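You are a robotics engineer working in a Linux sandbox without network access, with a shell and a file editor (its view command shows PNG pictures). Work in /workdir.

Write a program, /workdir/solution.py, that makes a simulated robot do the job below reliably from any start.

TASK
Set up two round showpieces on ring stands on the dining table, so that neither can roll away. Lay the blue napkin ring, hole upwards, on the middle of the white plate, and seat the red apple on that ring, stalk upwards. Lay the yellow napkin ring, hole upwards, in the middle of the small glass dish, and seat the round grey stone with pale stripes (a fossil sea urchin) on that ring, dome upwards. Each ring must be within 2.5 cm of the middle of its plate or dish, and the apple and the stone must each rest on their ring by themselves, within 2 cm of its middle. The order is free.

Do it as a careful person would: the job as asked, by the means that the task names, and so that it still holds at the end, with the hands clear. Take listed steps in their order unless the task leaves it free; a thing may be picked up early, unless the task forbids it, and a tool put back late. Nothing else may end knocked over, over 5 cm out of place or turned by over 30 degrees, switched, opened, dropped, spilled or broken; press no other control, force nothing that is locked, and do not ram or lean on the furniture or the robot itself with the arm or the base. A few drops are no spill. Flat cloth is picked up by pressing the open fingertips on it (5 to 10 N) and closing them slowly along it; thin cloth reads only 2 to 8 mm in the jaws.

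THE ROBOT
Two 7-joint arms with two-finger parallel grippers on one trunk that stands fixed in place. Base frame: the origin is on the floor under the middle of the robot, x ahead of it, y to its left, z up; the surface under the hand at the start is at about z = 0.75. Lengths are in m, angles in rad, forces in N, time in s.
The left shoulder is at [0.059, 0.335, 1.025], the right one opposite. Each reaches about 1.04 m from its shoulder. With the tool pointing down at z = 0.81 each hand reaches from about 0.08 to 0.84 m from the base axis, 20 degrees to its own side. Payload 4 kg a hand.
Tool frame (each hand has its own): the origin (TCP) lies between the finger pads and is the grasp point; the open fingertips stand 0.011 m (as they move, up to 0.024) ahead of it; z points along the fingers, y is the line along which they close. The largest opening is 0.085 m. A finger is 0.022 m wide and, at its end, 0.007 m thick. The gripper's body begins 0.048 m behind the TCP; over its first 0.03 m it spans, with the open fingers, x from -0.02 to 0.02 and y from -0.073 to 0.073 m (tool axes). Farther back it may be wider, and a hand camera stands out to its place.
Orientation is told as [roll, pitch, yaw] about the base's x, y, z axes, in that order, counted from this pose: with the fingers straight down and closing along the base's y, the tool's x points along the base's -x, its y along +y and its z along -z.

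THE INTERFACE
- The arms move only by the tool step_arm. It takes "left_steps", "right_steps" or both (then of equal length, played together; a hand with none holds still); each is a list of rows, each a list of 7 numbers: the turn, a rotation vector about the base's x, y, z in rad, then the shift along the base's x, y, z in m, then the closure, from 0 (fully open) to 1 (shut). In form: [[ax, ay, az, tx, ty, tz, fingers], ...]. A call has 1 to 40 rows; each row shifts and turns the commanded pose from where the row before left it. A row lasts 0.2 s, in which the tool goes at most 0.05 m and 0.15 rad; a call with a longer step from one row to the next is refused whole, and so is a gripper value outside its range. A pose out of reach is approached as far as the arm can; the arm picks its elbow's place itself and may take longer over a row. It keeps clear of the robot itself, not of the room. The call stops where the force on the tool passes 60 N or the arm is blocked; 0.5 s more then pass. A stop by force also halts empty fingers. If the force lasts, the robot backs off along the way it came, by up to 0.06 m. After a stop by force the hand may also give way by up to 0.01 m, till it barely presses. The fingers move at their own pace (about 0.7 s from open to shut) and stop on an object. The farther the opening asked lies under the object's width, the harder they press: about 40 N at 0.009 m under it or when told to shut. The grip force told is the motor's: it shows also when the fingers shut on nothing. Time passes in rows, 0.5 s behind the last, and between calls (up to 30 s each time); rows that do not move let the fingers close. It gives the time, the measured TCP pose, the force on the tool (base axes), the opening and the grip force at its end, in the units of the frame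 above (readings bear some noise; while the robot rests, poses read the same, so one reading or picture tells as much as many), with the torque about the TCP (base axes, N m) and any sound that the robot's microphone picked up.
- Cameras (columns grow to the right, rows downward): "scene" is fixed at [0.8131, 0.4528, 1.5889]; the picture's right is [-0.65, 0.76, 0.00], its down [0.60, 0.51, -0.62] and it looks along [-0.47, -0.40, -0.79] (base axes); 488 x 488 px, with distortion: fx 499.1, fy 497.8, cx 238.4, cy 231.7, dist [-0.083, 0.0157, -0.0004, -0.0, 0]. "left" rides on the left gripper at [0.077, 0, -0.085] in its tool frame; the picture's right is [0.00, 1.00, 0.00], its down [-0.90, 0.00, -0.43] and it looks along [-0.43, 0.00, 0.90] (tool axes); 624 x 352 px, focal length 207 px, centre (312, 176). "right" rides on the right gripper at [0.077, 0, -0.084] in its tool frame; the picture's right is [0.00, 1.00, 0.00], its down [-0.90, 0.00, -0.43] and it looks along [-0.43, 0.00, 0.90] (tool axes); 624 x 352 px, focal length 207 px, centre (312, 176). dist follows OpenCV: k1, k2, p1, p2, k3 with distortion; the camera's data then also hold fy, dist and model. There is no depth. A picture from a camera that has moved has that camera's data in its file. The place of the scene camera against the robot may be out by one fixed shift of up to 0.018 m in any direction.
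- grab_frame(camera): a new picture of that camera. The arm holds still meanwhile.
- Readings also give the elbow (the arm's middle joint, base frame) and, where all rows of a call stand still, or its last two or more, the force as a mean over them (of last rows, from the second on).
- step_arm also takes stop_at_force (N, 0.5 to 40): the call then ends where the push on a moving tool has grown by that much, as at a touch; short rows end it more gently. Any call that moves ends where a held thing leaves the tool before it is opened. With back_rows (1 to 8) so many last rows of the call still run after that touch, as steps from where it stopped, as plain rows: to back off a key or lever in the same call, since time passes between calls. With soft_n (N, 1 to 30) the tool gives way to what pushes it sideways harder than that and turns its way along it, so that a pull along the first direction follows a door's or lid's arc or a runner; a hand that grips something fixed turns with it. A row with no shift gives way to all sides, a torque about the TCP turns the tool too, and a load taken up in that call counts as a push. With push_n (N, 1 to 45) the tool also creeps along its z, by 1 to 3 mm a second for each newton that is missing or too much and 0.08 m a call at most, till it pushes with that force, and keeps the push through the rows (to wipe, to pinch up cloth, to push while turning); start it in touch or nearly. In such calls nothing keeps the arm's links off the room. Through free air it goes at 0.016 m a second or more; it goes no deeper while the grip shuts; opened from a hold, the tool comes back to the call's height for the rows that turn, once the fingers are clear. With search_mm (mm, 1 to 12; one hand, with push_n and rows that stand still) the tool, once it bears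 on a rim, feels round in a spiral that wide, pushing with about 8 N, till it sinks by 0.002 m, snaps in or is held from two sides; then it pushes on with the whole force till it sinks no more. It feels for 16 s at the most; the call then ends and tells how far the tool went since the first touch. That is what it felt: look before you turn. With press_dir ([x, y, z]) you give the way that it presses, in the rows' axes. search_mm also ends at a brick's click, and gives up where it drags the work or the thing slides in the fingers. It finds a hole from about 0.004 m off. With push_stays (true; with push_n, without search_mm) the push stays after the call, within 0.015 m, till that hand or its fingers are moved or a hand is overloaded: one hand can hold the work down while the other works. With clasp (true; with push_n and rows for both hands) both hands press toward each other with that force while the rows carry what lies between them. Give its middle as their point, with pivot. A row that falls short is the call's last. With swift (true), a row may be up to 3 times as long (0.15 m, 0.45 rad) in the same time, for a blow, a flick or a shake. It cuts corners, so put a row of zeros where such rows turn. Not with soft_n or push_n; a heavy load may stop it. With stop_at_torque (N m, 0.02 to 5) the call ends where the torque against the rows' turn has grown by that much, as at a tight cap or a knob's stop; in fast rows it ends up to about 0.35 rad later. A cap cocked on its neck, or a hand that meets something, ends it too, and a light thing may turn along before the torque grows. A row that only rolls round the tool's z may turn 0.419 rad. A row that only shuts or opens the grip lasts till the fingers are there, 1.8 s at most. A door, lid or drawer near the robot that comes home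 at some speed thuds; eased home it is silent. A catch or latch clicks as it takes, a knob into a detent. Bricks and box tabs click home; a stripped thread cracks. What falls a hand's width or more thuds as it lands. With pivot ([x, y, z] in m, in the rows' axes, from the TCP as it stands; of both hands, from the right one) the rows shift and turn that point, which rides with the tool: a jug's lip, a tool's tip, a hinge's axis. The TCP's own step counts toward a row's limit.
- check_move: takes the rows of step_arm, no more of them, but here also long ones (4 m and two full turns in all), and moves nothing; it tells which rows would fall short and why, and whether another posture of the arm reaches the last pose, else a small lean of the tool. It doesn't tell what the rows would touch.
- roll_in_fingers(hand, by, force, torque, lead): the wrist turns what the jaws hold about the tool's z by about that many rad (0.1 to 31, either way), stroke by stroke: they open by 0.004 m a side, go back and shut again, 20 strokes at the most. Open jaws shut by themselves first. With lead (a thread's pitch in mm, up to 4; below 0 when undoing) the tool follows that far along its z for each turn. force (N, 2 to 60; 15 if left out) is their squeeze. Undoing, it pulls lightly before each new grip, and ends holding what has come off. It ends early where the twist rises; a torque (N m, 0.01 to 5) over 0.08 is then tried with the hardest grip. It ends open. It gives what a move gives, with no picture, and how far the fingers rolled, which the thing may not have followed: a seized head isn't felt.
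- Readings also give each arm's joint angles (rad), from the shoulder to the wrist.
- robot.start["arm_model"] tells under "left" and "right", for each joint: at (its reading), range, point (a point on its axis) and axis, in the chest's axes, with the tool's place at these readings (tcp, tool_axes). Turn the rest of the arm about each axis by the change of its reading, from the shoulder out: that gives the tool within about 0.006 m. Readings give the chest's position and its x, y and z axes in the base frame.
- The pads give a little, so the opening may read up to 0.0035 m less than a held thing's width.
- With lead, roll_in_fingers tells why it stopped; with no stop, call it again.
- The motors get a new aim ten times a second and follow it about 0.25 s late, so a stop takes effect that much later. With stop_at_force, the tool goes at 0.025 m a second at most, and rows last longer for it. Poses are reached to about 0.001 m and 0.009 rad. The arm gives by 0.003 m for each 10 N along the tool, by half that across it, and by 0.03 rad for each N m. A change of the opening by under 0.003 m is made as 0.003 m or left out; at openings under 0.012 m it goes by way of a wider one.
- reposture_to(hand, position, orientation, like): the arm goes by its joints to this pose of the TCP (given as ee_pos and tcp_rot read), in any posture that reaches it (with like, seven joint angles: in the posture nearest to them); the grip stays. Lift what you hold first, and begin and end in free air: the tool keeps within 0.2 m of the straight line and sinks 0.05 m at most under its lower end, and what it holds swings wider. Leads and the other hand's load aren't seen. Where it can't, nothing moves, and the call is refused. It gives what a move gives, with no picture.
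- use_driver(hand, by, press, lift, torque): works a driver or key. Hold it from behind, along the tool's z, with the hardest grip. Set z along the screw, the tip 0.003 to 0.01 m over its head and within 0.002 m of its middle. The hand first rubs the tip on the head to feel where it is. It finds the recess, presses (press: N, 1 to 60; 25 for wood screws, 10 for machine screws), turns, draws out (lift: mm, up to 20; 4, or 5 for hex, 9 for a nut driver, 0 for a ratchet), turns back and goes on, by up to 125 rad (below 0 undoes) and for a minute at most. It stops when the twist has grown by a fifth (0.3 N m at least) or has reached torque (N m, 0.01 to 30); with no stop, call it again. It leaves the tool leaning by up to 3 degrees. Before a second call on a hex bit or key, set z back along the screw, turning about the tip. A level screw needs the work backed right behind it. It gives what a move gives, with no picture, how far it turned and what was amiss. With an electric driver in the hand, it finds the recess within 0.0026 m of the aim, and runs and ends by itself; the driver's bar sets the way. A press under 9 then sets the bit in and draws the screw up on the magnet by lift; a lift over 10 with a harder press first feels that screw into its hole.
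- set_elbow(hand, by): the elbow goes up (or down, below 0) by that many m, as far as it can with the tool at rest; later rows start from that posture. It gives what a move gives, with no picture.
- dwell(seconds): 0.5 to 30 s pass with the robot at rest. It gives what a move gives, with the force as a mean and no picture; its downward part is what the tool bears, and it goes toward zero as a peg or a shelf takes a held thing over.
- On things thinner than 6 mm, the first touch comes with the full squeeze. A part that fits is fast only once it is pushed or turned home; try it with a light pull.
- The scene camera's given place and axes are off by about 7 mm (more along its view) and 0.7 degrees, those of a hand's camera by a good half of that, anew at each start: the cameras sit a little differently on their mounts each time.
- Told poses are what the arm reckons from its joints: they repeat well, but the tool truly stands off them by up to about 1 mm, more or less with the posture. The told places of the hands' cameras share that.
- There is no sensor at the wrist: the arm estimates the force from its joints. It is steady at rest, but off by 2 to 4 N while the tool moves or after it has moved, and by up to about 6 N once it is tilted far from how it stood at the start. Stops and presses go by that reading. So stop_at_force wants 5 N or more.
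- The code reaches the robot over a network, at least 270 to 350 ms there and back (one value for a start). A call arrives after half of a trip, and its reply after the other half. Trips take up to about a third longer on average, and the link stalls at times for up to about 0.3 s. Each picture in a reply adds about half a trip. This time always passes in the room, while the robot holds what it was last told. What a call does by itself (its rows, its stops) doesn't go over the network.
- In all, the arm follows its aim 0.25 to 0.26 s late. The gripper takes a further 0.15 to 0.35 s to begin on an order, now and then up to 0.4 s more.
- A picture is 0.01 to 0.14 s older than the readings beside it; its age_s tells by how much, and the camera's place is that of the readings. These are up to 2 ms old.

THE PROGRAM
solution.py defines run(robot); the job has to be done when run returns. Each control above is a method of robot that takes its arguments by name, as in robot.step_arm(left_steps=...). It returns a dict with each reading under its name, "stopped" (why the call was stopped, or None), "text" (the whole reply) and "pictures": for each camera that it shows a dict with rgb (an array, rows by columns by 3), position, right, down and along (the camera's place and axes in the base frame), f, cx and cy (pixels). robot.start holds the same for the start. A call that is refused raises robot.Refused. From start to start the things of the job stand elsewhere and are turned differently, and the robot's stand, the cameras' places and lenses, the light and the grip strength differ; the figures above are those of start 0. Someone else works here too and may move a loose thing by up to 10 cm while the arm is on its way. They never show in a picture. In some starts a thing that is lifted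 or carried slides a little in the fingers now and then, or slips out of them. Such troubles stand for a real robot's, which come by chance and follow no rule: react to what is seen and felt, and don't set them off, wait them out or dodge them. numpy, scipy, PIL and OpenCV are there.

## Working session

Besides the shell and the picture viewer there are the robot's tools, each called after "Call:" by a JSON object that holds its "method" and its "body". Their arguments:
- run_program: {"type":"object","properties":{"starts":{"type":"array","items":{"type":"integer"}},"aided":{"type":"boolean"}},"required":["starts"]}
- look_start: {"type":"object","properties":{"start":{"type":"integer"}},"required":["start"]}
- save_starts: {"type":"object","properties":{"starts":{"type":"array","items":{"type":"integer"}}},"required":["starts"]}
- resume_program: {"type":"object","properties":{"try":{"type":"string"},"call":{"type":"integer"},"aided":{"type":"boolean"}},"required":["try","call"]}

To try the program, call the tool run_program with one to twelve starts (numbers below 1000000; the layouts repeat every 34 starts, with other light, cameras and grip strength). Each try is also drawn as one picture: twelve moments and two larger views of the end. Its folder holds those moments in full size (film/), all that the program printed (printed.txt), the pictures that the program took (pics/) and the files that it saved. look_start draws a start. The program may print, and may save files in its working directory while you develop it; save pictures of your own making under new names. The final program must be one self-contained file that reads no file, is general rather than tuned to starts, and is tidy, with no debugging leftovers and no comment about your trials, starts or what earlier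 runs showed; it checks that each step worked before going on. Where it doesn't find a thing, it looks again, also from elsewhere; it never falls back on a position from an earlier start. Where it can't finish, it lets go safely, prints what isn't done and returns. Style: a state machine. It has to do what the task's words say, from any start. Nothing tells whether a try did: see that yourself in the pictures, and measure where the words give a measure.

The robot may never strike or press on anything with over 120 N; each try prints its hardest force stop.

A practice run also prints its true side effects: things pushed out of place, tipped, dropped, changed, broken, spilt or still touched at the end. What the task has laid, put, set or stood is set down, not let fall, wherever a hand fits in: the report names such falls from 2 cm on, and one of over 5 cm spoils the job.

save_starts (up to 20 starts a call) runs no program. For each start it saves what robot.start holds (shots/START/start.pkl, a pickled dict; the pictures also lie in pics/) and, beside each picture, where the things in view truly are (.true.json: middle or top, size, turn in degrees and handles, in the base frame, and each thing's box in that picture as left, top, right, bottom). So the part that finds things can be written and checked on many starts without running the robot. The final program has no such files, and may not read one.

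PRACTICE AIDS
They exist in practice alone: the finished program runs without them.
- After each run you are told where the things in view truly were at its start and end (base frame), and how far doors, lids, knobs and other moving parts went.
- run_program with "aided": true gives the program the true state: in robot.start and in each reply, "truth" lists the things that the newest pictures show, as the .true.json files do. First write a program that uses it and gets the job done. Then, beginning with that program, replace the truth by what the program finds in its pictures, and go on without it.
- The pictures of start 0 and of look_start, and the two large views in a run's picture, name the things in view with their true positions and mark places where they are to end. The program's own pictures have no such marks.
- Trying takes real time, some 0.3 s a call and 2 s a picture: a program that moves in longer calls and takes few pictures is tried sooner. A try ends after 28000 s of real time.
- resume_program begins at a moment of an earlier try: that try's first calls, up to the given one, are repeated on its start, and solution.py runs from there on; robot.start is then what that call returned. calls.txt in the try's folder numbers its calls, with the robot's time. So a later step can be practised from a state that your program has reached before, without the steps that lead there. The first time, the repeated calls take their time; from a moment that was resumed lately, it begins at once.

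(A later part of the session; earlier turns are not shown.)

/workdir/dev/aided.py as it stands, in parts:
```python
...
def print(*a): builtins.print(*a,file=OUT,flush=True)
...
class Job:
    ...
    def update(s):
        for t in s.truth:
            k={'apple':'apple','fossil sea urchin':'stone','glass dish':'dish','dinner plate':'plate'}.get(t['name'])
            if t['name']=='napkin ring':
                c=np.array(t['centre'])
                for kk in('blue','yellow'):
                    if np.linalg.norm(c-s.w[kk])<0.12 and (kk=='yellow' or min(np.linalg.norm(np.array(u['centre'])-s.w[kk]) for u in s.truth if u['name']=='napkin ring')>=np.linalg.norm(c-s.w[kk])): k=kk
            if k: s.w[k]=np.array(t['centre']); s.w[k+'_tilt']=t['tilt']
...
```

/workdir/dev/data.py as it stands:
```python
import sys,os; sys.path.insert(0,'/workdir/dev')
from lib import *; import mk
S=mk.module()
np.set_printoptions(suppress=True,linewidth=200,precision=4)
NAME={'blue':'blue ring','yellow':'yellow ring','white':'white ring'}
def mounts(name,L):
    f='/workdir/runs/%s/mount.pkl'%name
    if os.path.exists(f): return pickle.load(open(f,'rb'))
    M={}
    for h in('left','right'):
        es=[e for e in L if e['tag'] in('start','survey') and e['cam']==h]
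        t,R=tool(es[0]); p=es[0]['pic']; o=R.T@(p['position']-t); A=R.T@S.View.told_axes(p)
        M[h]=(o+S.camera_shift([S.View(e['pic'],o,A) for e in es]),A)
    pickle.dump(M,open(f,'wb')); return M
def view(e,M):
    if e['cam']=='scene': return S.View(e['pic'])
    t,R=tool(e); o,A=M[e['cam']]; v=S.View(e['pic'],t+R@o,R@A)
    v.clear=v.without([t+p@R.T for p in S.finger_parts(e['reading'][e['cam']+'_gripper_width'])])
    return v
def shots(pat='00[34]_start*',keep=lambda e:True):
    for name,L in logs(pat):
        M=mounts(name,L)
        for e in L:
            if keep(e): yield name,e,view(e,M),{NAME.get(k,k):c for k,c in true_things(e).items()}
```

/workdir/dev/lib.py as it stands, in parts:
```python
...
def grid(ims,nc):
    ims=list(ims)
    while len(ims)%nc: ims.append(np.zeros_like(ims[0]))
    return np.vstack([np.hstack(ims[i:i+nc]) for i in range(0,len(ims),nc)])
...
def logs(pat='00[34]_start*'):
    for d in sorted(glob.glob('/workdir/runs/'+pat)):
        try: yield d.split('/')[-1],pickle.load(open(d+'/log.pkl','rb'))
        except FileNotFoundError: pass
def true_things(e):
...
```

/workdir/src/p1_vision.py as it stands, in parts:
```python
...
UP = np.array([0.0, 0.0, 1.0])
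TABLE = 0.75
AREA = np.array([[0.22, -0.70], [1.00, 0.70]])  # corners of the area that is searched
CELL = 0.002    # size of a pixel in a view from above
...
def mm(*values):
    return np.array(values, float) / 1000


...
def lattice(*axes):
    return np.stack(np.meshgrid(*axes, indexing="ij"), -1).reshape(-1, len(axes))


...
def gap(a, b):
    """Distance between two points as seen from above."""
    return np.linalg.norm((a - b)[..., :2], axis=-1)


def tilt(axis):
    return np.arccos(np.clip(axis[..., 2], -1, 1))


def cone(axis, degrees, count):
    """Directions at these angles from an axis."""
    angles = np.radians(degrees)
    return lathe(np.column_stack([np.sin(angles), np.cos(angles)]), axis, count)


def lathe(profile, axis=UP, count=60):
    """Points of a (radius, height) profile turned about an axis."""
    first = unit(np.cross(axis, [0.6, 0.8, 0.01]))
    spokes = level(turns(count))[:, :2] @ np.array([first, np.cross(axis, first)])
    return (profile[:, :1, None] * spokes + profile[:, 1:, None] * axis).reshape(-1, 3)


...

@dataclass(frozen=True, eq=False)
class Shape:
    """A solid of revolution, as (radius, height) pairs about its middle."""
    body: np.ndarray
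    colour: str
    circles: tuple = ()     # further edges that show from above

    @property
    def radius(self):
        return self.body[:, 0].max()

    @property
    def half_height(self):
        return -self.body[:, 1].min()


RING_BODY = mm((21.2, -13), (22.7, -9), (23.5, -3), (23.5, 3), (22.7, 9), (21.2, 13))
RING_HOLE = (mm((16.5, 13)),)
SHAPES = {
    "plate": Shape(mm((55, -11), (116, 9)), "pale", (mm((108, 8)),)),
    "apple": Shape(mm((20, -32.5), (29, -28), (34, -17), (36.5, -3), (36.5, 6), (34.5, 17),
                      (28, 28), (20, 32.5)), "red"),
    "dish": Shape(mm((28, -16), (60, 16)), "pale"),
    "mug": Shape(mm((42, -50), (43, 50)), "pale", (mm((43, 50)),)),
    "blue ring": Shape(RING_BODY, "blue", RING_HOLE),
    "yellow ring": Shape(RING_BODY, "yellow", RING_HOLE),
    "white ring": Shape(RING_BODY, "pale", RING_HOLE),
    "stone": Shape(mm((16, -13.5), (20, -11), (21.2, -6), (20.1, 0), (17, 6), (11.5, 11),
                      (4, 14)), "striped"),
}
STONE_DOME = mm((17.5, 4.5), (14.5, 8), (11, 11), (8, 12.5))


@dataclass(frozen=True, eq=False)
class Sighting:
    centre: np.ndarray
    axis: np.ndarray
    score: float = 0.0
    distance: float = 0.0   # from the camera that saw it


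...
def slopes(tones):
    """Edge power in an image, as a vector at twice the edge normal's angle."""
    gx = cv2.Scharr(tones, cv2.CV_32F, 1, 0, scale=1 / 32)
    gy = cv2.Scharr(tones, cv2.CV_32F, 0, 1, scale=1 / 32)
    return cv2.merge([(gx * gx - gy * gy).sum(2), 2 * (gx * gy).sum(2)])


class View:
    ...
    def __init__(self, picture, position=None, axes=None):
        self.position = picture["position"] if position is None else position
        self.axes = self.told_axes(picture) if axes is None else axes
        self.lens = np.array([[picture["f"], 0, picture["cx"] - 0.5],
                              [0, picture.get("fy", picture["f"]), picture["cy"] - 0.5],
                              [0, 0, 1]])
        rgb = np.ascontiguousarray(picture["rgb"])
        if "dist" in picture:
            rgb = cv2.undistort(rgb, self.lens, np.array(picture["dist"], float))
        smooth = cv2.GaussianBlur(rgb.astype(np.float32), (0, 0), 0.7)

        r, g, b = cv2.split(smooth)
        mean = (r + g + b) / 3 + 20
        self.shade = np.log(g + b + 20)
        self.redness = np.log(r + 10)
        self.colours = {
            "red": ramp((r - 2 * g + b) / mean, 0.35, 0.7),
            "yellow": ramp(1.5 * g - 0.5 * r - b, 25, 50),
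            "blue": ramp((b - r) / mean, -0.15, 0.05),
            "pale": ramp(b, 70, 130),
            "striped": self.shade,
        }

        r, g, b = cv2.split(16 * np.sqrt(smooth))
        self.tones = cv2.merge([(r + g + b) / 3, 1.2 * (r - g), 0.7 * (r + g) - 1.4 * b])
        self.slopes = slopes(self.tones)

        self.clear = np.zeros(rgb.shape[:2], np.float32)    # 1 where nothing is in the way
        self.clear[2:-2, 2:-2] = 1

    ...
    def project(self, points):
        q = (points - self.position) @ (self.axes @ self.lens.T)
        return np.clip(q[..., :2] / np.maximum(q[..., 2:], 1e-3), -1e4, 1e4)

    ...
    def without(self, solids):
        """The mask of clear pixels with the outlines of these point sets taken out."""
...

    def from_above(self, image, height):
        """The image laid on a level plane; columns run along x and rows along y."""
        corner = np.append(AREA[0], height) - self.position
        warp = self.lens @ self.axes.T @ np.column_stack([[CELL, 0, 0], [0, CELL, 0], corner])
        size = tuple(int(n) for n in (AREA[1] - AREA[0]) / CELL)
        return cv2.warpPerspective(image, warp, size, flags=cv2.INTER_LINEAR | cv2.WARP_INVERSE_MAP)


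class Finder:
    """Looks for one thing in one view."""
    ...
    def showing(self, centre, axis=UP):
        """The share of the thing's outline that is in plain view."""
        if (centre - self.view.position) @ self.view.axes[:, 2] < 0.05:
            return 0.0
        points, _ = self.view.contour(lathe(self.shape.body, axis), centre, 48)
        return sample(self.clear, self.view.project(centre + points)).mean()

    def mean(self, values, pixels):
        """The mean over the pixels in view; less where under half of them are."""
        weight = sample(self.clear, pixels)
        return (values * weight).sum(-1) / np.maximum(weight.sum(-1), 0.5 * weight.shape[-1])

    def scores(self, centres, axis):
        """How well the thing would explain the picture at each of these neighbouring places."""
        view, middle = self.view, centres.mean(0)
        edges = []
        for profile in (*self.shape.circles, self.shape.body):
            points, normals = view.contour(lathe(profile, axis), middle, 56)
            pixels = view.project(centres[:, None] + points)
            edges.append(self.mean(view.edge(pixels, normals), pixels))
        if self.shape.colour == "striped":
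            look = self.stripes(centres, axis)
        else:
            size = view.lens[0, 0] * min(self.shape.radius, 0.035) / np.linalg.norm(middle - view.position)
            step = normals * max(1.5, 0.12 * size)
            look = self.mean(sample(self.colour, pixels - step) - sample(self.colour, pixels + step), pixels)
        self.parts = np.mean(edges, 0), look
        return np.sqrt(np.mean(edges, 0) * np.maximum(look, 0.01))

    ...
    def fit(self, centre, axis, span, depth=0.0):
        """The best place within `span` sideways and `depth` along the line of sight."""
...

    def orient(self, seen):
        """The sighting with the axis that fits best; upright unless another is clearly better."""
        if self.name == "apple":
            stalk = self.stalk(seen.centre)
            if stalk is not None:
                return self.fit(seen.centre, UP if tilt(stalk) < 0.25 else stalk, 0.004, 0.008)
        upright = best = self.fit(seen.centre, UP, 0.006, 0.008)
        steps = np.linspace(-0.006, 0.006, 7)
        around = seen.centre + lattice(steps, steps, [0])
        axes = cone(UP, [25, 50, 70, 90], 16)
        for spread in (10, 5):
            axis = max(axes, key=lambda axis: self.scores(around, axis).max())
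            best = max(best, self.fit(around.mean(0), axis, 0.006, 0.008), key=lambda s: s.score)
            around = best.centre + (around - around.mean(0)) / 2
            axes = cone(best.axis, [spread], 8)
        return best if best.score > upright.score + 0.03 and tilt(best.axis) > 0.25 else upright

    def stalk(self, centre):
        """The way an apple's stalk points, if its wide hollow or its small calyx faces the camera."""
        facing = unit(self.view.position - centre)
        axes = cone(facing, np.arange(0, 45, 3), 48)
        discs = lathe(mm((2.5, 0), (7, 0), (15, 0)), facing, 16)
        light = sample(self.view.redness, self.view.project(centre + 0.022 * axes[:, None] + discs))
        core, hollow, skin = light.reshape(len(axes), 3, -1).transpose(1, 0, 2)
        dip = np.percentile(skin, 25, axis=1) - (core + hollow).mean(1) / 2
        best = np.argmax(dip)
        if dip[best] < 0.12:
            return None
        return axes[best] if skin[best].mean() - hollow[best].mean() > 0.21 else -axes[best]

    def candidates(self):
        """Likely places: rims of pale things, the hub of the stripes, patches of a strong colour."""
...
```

View /workdir/dev/m1.png

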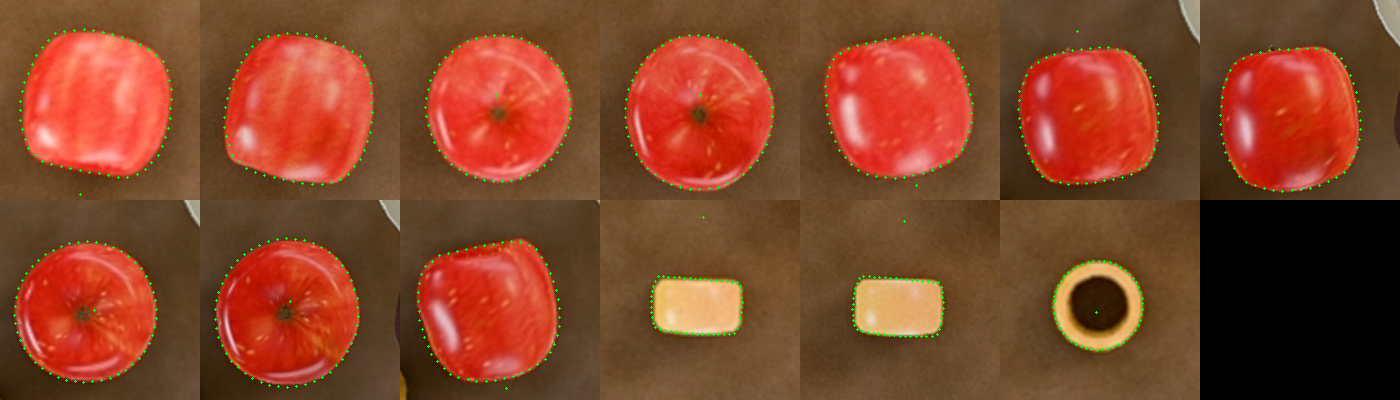

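```bash
cd /workdir; python3 - <<'EOF'
s=open('src/p1_vision.py').read()
a=s.index("@dataclass(frozen=True, eq=False)\nclass Shape:"); b=s.index("@dataclass(frozen=True, eq=False)\nclass Sighting")
s=s[:a]+'''@dataclass(frozen=True, eq=False)
class Shape:
    """A solid of revolution, as (radius, height) pairs about its middle."""
    kind: str
    colour: str
    body: np.ndarray
    circles: tuple = ()     # further edges that show from above
    waist: float = 0.0      # height at which it is gripped
    bite: float = 0.006     # how far the fingertips reach beyond the waist

    @property
    def radius(self):
        return self.body[:, 0].max()

    @property
    def half_height(self):
        return -self.body[:, 1].min()


RING = mm((21.2, -13), (22.7, -9), (23.5, -3), (23.5, 3), (22.7, 9), (21.2, 13))
RING_HOLE = (mm((16.5, 13)),)
APPLE = mm((20, -32.5), (29.5, -28), (34.5, -17), (37, -4), (37, 4), (34.5, 17), (29, 28), (20, 32.5))
STONE = mm((16, -13.5), (20, -11), (21.2, -6), (20.1, 0), (17, 6), (11.5, 11), (4, 14))
STONE_DOME = mm((17.5, 4.5), (14.5, 8), (11, 11), (8, 12.5))
SHAPES = {
    "plate": Shape("vessel", "pale", mm((55, -11), (116, 9)), (mm((108, 8)),)),
    "dish": Shape("vessel", "pale", mm((28, -16), (60, 16))),
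    "mug": Shape("vessel", "pale", mm((42, -50), (43, 50)), (mm((43, 50)),)),
    "apple": Shape("piece", "red", APPLE, waist=0.002, bite=0.014),
    "stone": Shape("piece", "striped", STONE, waist=-0.006),
    "blue ring": Shape("ring", "blue", RING, RING_HOLE),
    "yellow ring": Shape("ring", "yellow", RING, RING_HOLE),
    "white ring": Shape("ring", "pale", RING, RING_HOLE),
}
# Inner surfaces, as (radius, height over the table) pairs.
BOWLS = {"plate": mm((55, 5), (80, 15), (116, 22)), "dish": mm((32, 4), (60, 32))}
HANDLE_REACH = 0.083    # from the mug's axis, on a side that is not known
FRONT_TO_BACK = ("mug", "apple", "stone", "blue ring", "yellow ring", "white ring", "dish", "plate")
# What goes onto what. The apple has left the dish before the yellow ring is laid there.
GOALS = {"blue ring": "plate", "apple": "blue ring", "yellow ring": "dish", "stone": "yellow ring"}
UPRIGHT = 0.25          # a smaller tilt counts as none
CENTRED = 0.012         # a smaller offset counts as in the middle


'''+s[b:]
a=s.index("    def orient(self"); b=s.index("    def stalk(self")
s=s[:a]+'''    def orient(self, seen):
        """The sighting with the axis that fits best; upright unless another is clearly better."""
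        stalk = self.stalk(seen.centre) if self.name == "apple" else None
        if stalk is not None:
            return self.fit(seen.centre, UP if tilt(stalk) < UPRIGHT else stalk, 0.004, 0.008)
        hub = 0.012 if self.shape.colour == "striped" else 0.0
        steps = np.linspace(-0.006, 0.006, 7)
        around = lattice(steps, steps, [0])
        upright = best = self.fit(seen.centre, UP, 0.006, 0.008)
        axes = cone(UP, [25, 50, 70, 90], 16)
        for spread in (10, 5):
            pivot = best.centre + hub * best.axis
            axis = max(axes, key=lambda axis: self.scores(pivot - hub * axis + around, axis).max())
            best = max(best, self.fit(pivot - hub * axis, axis, 0.006, 0.008), key=lambda s: s.score)
            around, axes = around / 2, cone(best.axis, [spread], 8)
        if best.score < upright.score + 0.03 or tilt(best.axis) < UPRIGHT:
            return upright
        if self.name == "apple" and best.axis @ seen.axis < -0.5:   # its two ends look alike
            return replace(best, axis=-best.axis)
        return best

'''+s[b:]
s=s.replace("        self.parts = np.mean(edges, 0), look\n","")
s=s.replace('''    def from_above(self, image, height):''','''    def room(self):
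        """For each cell of the area, how far the even table top reaches around it."""
        tones = cv2.GaussianBlur(self.from_above(self.tones, TABLE), (0, 0), 1)
        even = (np.linalg.norm(slopes(tones), axis=2) < 30) & (self.from_above(self.clear, TABLE) > 0.5)
        return cv2.distanceTransform(np.pad(even, 1).astype(np.uint8), cv2.DIST_L2, 5)[1:-1, 1:-1] * CELL

    def from_above(self, image, height):''')
open('src/p1_vision.py','w').write(s)
EOF
git mv 2>/dev/null; mv src/p2_hand.py src/p3_hand.py
cat > src/p2_world.py <<'EOF'


# ---------------------------------------------------------------- the table

class World:
    """What was last seen of each thing, and the room that this leaves."""

    def __init__(self):
        self.things = {}
        self.held = None
        self.spots = np.empty((0, 3))   # bare places where a thing can be set aside

    def solid(self, name):
        seen = self.things[name]
        return seen.centre + lathe(SHAPES[name].body, seen.axis, 24)

    def standing(self, *kinds):
        return {name: seen for name, seen in self.things.items()
                if name != self.held and SHAPES[name].kind in kinds}

    def covered(self, ring):
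        """Whether a piece sits on this ring."""
        return any(gap(piece.centre, self.things[ring].centre) < 0.018
                   for piece in self.standing("piece").values())

    def placed(self, name):
        """Whether the thing stands upright in the middle of its base, and that base likewise."""
        if name not in GOALS:
            return name in self.things
        base = GOALS[name]
        return (name in self.things and name != self.held and self.placed(base)
                and tilt(self.things[name].axis) < UPRIGHT
                and gap(self.things[name].centre, self.things[base].centre) < CENTRED)

    def blocker(self, name):
        """A thing of the job that sits on this one or takes up the place that it is to go to."""
        base = GOALS[name]
        for other in GOALS:
            if other not in self.things or other in (name, base):
                continue
            centre, radius = self.things[other].centre, SHAPES[other].radius
            on_top = SHAPES[other].kind == "piece" and gap(centre, self.things[name].centre) < 0.018
            if on_top or gap(centre, self.things[base].centre) < radius + SHAPES[name].radius + 0.005:
                return other
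        return None

    def rest_height(self, name, centres, axis):
        """How high the thing's middle is when it rests at each of these places."""
        body = lathe(SHAPES[name].body, axis, 16)
        ground = np.full((len(centres), len(body)), TABLE)
        for other, seen in self.standing("vessel", "ring").items():
            offset = gap(centres, seen.centre)
            if other in BOWLS and SHAPES[name].kind != "vessel":
                inside = offset < SHAPES[other].radius
                surface = TABLE + np.interp(gap(centres[inside, None] + body, seen.centre), *BOWLS[other].T)
                ground[inside] = np.maximum(ground[inside], surface)
            elif SHAPES[other].kind == "ring" and SHAPES[name].kind == "piece":
                ground[offset < 0.018] = self.solid(other)[:, 2].max()
        return (ground - body[:, 2]).max(1)

    def skyline(self, points, margin, skip=None, handle=False):
        """The height of whatever stands within a margin of each point, as seen from above."""
        height = np.full(points.shape[:-1], TABLE)
        for name, seen in self.things.items():
            if name in (skip, self.held):
                continue
            solid, offset = self.solid(name), gap(points, seen.centre) - margin
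            reach = HANDLE_REACH if handle and name == "mug" else gap(solid, seen.centre).max()
            top = TABLE + np.interp(offset + 2 * margin, *BOWLS[name].T) if name in BOWLS else solid[:, 2].max()
            height = np.maximum(height, np.where(offset < reach, top, TABLE))
        return height

    def headroom(self, points, margin=0.012):
        """How far the points have to rise to clear everything by a margin."""
        return (self.skyline(points, margin, handle=True) + margin - points[..., 2]).max()

    def observe(self, views, names, closely=None):
        """Check these things against new pictures; the tilt of one of them is judged anew."""
        for name in names:
            known = self.things.get(name)
            if name == self.held or (known and SHAPES[name].kind == "ring" and self.covered(name)):
                continue
            in_front = [other for other in (*FRONT_TO_BACK[:FRONT_TO_BACK.index(name)], self.held)
                        if other in self.things]
            finders = [Finder(view, name, view.without(map(self.solid, in_front))) for view in views]
            seen = self.confirm(finders, known, name == closely) if known else self.search(finders)
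            if seen:
                self.things[name] = seen
            else:
                self.things.pop(name, None)

    def confirm(self, finders, known, closely):
        """The sighting that holds now: the old one, a better one, one elsewhere, or None."""
        plain = [finder for finder in finders
                 if finder.view.exact and finder.showing(known.centre, known.axis) > 0.6]
        if not plain:
            return known
        seen = max((self.locate(finder, known, closely) for finder in plain), key=lambda s: s.score)
        if seen.score < 0.7:
            elsewhere = self.search(finders)
            if elsewhere and elsewhere.score > seen.score + 0.1:
                return elsewhere
        if seen.score < 0.4:
            return None
        moved = gap(seen.centre, known.centre) > 0.03 * seen.distance
        return seen if closely or moved or seen.distance < known.distance + 0.03 else known

    def search(self, finders):
        """The place in the whole area that the pictures agree on best, or None."""
        name, found = finders[0].name, []
        rivals = [seen.centre for other, seen in self.standing(SHAPES[name].kind).items() if other != name]
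        for finder in finders:
            for centre in finder.candidates():
                seen = self.locate(finder, Sighting(centre, UP))
                if name in GOALS and 0.28 < seen.score < 0.7:
                    seen = self.locate(finder, seen, closely=True)
                if (seen.score > 0.52 and finder.showing(seen.centre, seen.axis) > 0.5
                        and all(gap(seen.centre, rival) > SHAPES[name].radius for rival in rivals)):
                    found.append(seen)

        def agreement(seen):
            return sum(finder.fit(seen.centre, seen.axis, 0.025).score for finder in finders
                       if finder.showing(seen.centre, seen.axis) > 0.4) - seen.distance

        return max(found, key=agreement, default=None)

    def locate(self, finder, guess, closely=False):
        """Fit near a guess, then slide along the line of sight until the thing rests on something."""
        seen = finder.fit(guess.centre, guess.axis, 0.01, 0.015)
        if closely:
            seen = finder.orient(seen)
        ray = seen.centre - finder.view.position
        rises = TABLE + np.arange(0.01, 0.08, 0.0005) - seen.centre[2]
        centres = seen.centre + rises[:, None] * ray / ray[2]
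        heights = self.rest_height(finder.name, centres, seen.axis)
        best = np.argmin(np.abs(heights - centres[:, 2]) + 0.2 * np.abs(rises))
        return finder.fit(np.append(centres[best, :2], heights[best]), seen.axis, 0.003)

    def map_spots(self, views):
        """Note the bare places on the table among the things."""
        room = np.max([view.room() for view in views], 0)[::20, ::20]
        rows, columns = np.nonzero(room > 0.075)
        spots = np.column_stack([AREA[0] + 20 * CELL * np.column_stack([columns, rows]),
                                 np.full(len(rows), TABLE)])
        things = np.array([seen.centre for seen in self.things.values()]).reshape(-1, 3)
        self.spots = spots[(gap(spots[:, None], things) < 0.2).any(1)]
EOF
python3 - <<'EOF'
s=open('/workdir/src/p1_vision.py').read()
s=s.replace('''        self.position = picture["position"] if position is None else position
''','''        self.exact = position is not None   # the camera's place has been calibrated
        self.position = picture["position"] if position is None else position
''')
open('/workdir/src/p1_vision.py','w').write(s)
EOF
cat > dev/t_world.py <<'EOF'
from data import *
import time
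ims=[]
for name,L in logs(sys.argv[1]):
    M=mounts(name,L); W=S.World(); t0=time.process_time()
    es=[e for e in L if e['tag']=='survey']; V=[view(e,M) for e in es]
    T={}
    for e in es: T.update({NAME.get(k,k):c for k,c in true_things(e).items()})
    W.observe(V,S.SHAPES); W.map_spots([v for v in V if v.exact])
    print(name,'%.1fs'%(time.process_time()-t0),len(W.spots),' '.join('%s:%s'%(k[:3],'%.0f/%.2f/%.0f'%(1000*S.gap(W.things[k].centre,T[k]),W.things[k].score,np.degrees(S.tilt(W.things[k].axis))) if k in W.things else '-----') for k in S.SHAPES))
    for e,v in zip(es[1:],V[1:]):
        im=e['pic']['rgb'][...,::-1].copy()
        for u in v.project(W.spots): cv2.circle(im,tuple(np.int32(u)),3,(0,255,0),-1)
        ims.append(im[::2,::2])
cv2.imwrite('/workdir/dev/m1.png',grid(ims,6))
EOF
cd dev; python3 t_world.py '00[34]*'
```

```text
003_start0 2.3s 24 pla:3/0.81/0 dis:4/0.82/0 mug:10/0.67/0 app:3/0.89/0 sto:3/0.73/0 blu:2/0.85/0 yel:2/0.82/0 whi:1/0.67/0Traceback (most recent call last):
  File "/workdir/dev/t_world.py", line 10, in <module>
    print(name,'%.1fs'%(time.process_time()-t0),len(W.spots),' '.join('%s:%s'%(k[:3],'%.0f/%.2f/%.0f'%(1000*S.gap(W.things[k].centre,T[k]),W.things[k].score,np.degrees(S.tilt(W.things[k].axis))) if k in W.things else '-----') for k in S.SHAPES))
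                                                             ~~~~~~~~^^^^^^^^^^^^^^^^^^^^^^^^^^^^^^^^^^^^^^^^^^^^^^^^^^^^^^^^^^^^^^^^^^^^^^^^^^^^^^^^^^^^^^^^^^^^^^^^^^^^^^^^^^^^^^^^^^^^^^^^^^^^^^^^^^^^^^^^^^^^^^^^^^^^^^^^^^^^^^^^^^^^^^^^^^^^^^^
  File "/workdir/dev/t_world.py", line 10, in <genexpr>
    print(name,'%.1fs'%(time.process_time()-t0),len(W.spots),' '.join('%s:%s'%(k[:3],'%.0f/%.2f/%.0f'%(1000*S.gap(W.things[k].centre,T[k]),W.things[k].score,np.degrees(S.tilt(W.things[k].axis))) if k in W.things else '-----') for k in S.SHAPES))
                                                                                                                                     ~^^^
KeyError: 'dish'
```

View /workdir/dev/m1.png

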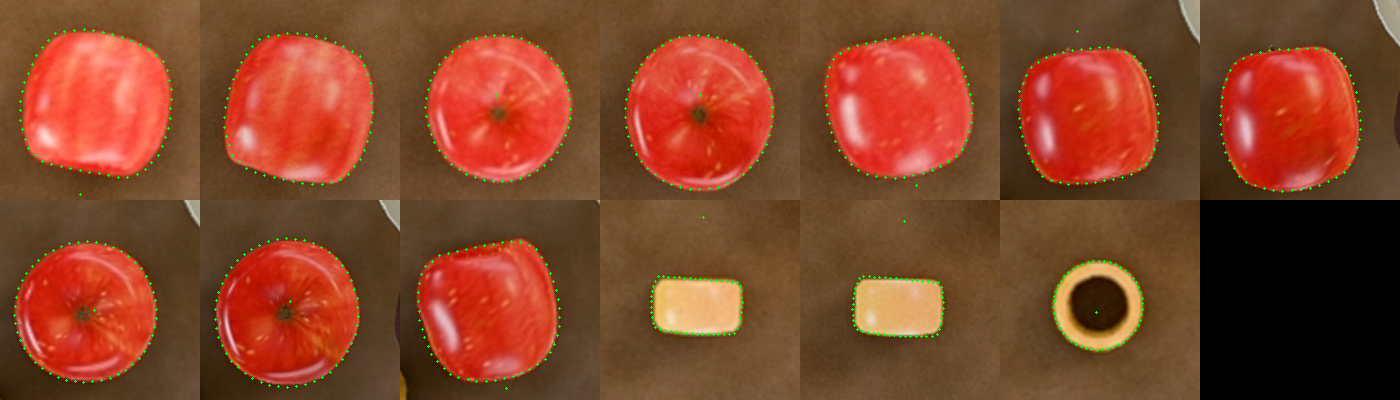

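```bash
cd /workdir/dev; python3 - <<'EOF'
s=open('t_world.py').read()
s=s.replace("for e in es: T.update","for e in L[::-1]: T.update")
open('t_world.py','w').write(s)
EOF
python3 t_world.py '00[3-7]*' 2>&1 | cut -c1-200
```

```text
003_start0 2.3s 24 pla:3/0.81/0 dis:4/0.82/0 mug:10/0.67/0 app:3/0.89/0 sto:3/0.73/0 blu:2/0.85/0 yel:2/0.82/0 whi:1/0.67/0
003_start12 2.3s 17 pla:2/0.77/0 dis:9/0.57/0 mug:6/0.60/0 app:9/0.88/0 sto:10/0.56/0 blu:5/0.71/0 yel:2/0.69/0 whi:1/0.84/0
004_start1 2.2s 45 pla:4/0.67/0 dis:2/0.84/0 mug:1/0.58/0 app:2/0.88/0 sto:2/0.70/0 blu:3/0.86/0 yel:2/0.84/0 whi:2/0.74/0
004_start10 2.2s 53 pla:4/0.74/0 dis:2/0.79/0 mug:3/0.63/0 app:3/0.87/0 sto:2/0.80/0 blu:1/0.88/0 yel:2/0.82/0 whi:3/0.82/0
004_start11 2.2s 42 pla:4/0.86/0 dis:4/0.88/0 mug:1/0.67/0 app:2/0.91/0 sto:4/0.73/0 blu:3/0.87/0 yel:3/0.84/0 whi:1/0.80/0
004_start13 2.5s 30 pla:0/0.65/0 dis:1/0.76/0 mug:2/0.66/0 app:3/0.88/0 sto:2/0.80/0 blu:1/0.90/0 yel:1/0.71/0 whi:1/0.72/0
004_start2 2.4s 49 pla:3/0.74/0 dis:2/0.84/0 mug:2/0.63/0 app:1/0.87/0 sto:6/0.80/0 blu:3/0.89/0 yel:2/0.82/0 whi:3/0.80/0
004_start3 2.3s 56 pla:6/0.69/0 dis:1/0.80/0 mug:4/0.60/0 app:2/0.87/0 sto:3/0.75/0 blu:3/0.87/0 yel:1/0.84/0 whi:4/0.84/0
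004_start4 2.6s 54 pla:2/0.63/0 dis:2/0.79/0 mug:1/0.59/0 app:2/0.86/0 sto:2/0.80/0 blu:1/0.88/0 yel:2/0.78/0 whi:1/0.89/0
004_start5 2.1s 32 pla:4/0.67/0 dis:3/0.81/0 mug:2/0.59/0 app:4/0.89/0 sto:2/0.83/0 blu:2/0.89/0 yel:2/0.90/0 whi:0/0.77/0
004_start6 2.6s 55 pla:4/0.62/0 dis:3/0.82/0 mug:3/0.56/0 app:1/0.86/0 sto:4/0.74/0 blu:1/0.84/0 yel:6/0.65/0 whi:3/0.82/0
004_start7 2.2s 57 pla:2/0.82/0 dis:2/0.82/0 mug:1/0.55/0 app:2/0.88/0 sto:4/0.72/0 blu:3/0.77/0 yel:1/0.88/0 whi:1/0.75/0
004_start8 2.5s 44 pla:2/0.72/0 dis:1/0.78/0 mug:1/0.61/0 app:3/0.90/0 sto:3/0.84/0 blu:2/0.89/0 yel:1/0.90/0 whi:2/0.89/0
004_start9 2.3s 51 pla:2/0.83/0 dis:2/0.87/0 mug:4/0.59/0 app:1/0.89/0 sto:2/0.70/0 blu:1/0.87/0 yel:3/0.86/0 whi:2/0.77/0
005_start16 2.1s 53 pla:5/0.73/0 dis:3/0.79/0 mug:3/0.64/0 app:1/0.83/0 sto:3/0.72/0 blu:2/0.88/0 yel:2/0.76/0 whi:3/0.69/0
005_start2 2.4s 52 pla:0/0.84/0 dis:2/0.84/0 mug:2/0.64/0 app:1/0.87/0 sto:6/0.79/0 blu:3/0.89/0 yel:2/0.82/0 whi:4/0.81/0
006_start16 2.4s 53 pla:4/0.73/0 dis:3/0.78/0 mug:3/0.64/0 app:1/0.83/0 sto:3/0.71/0 blu:2/0.88/0 yel:2/0.76/0 whi:2/0.71/0
006_start2 2.3s 49 pla:3/0.74/0 dis:2/0.84/0 mug:2/0.63/0 app:1/0.87/0 sto:6/0.80/0 blu:3/0.89/0 yel:2/0.82/0 whi:3/0.80/0
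007_start16 2.2s 53 pla:5/0.73/0 dis:3/0.79/0 mug:3/0.64/0 app:1/0.83/0 sto:3/0.72/0 blu:2/0.88/0 yel:2/0.76/0 whi:3/0.69/0
007_start2 2.2s 49 pla:3/0.74/0 dis:2/0.84/0 mug:2/0.63/0 app:1/0.87/0 sto:6/0.80/0 blu:3/0.89/0 yel:2/0.82/0 whi:3/0.80/0
```

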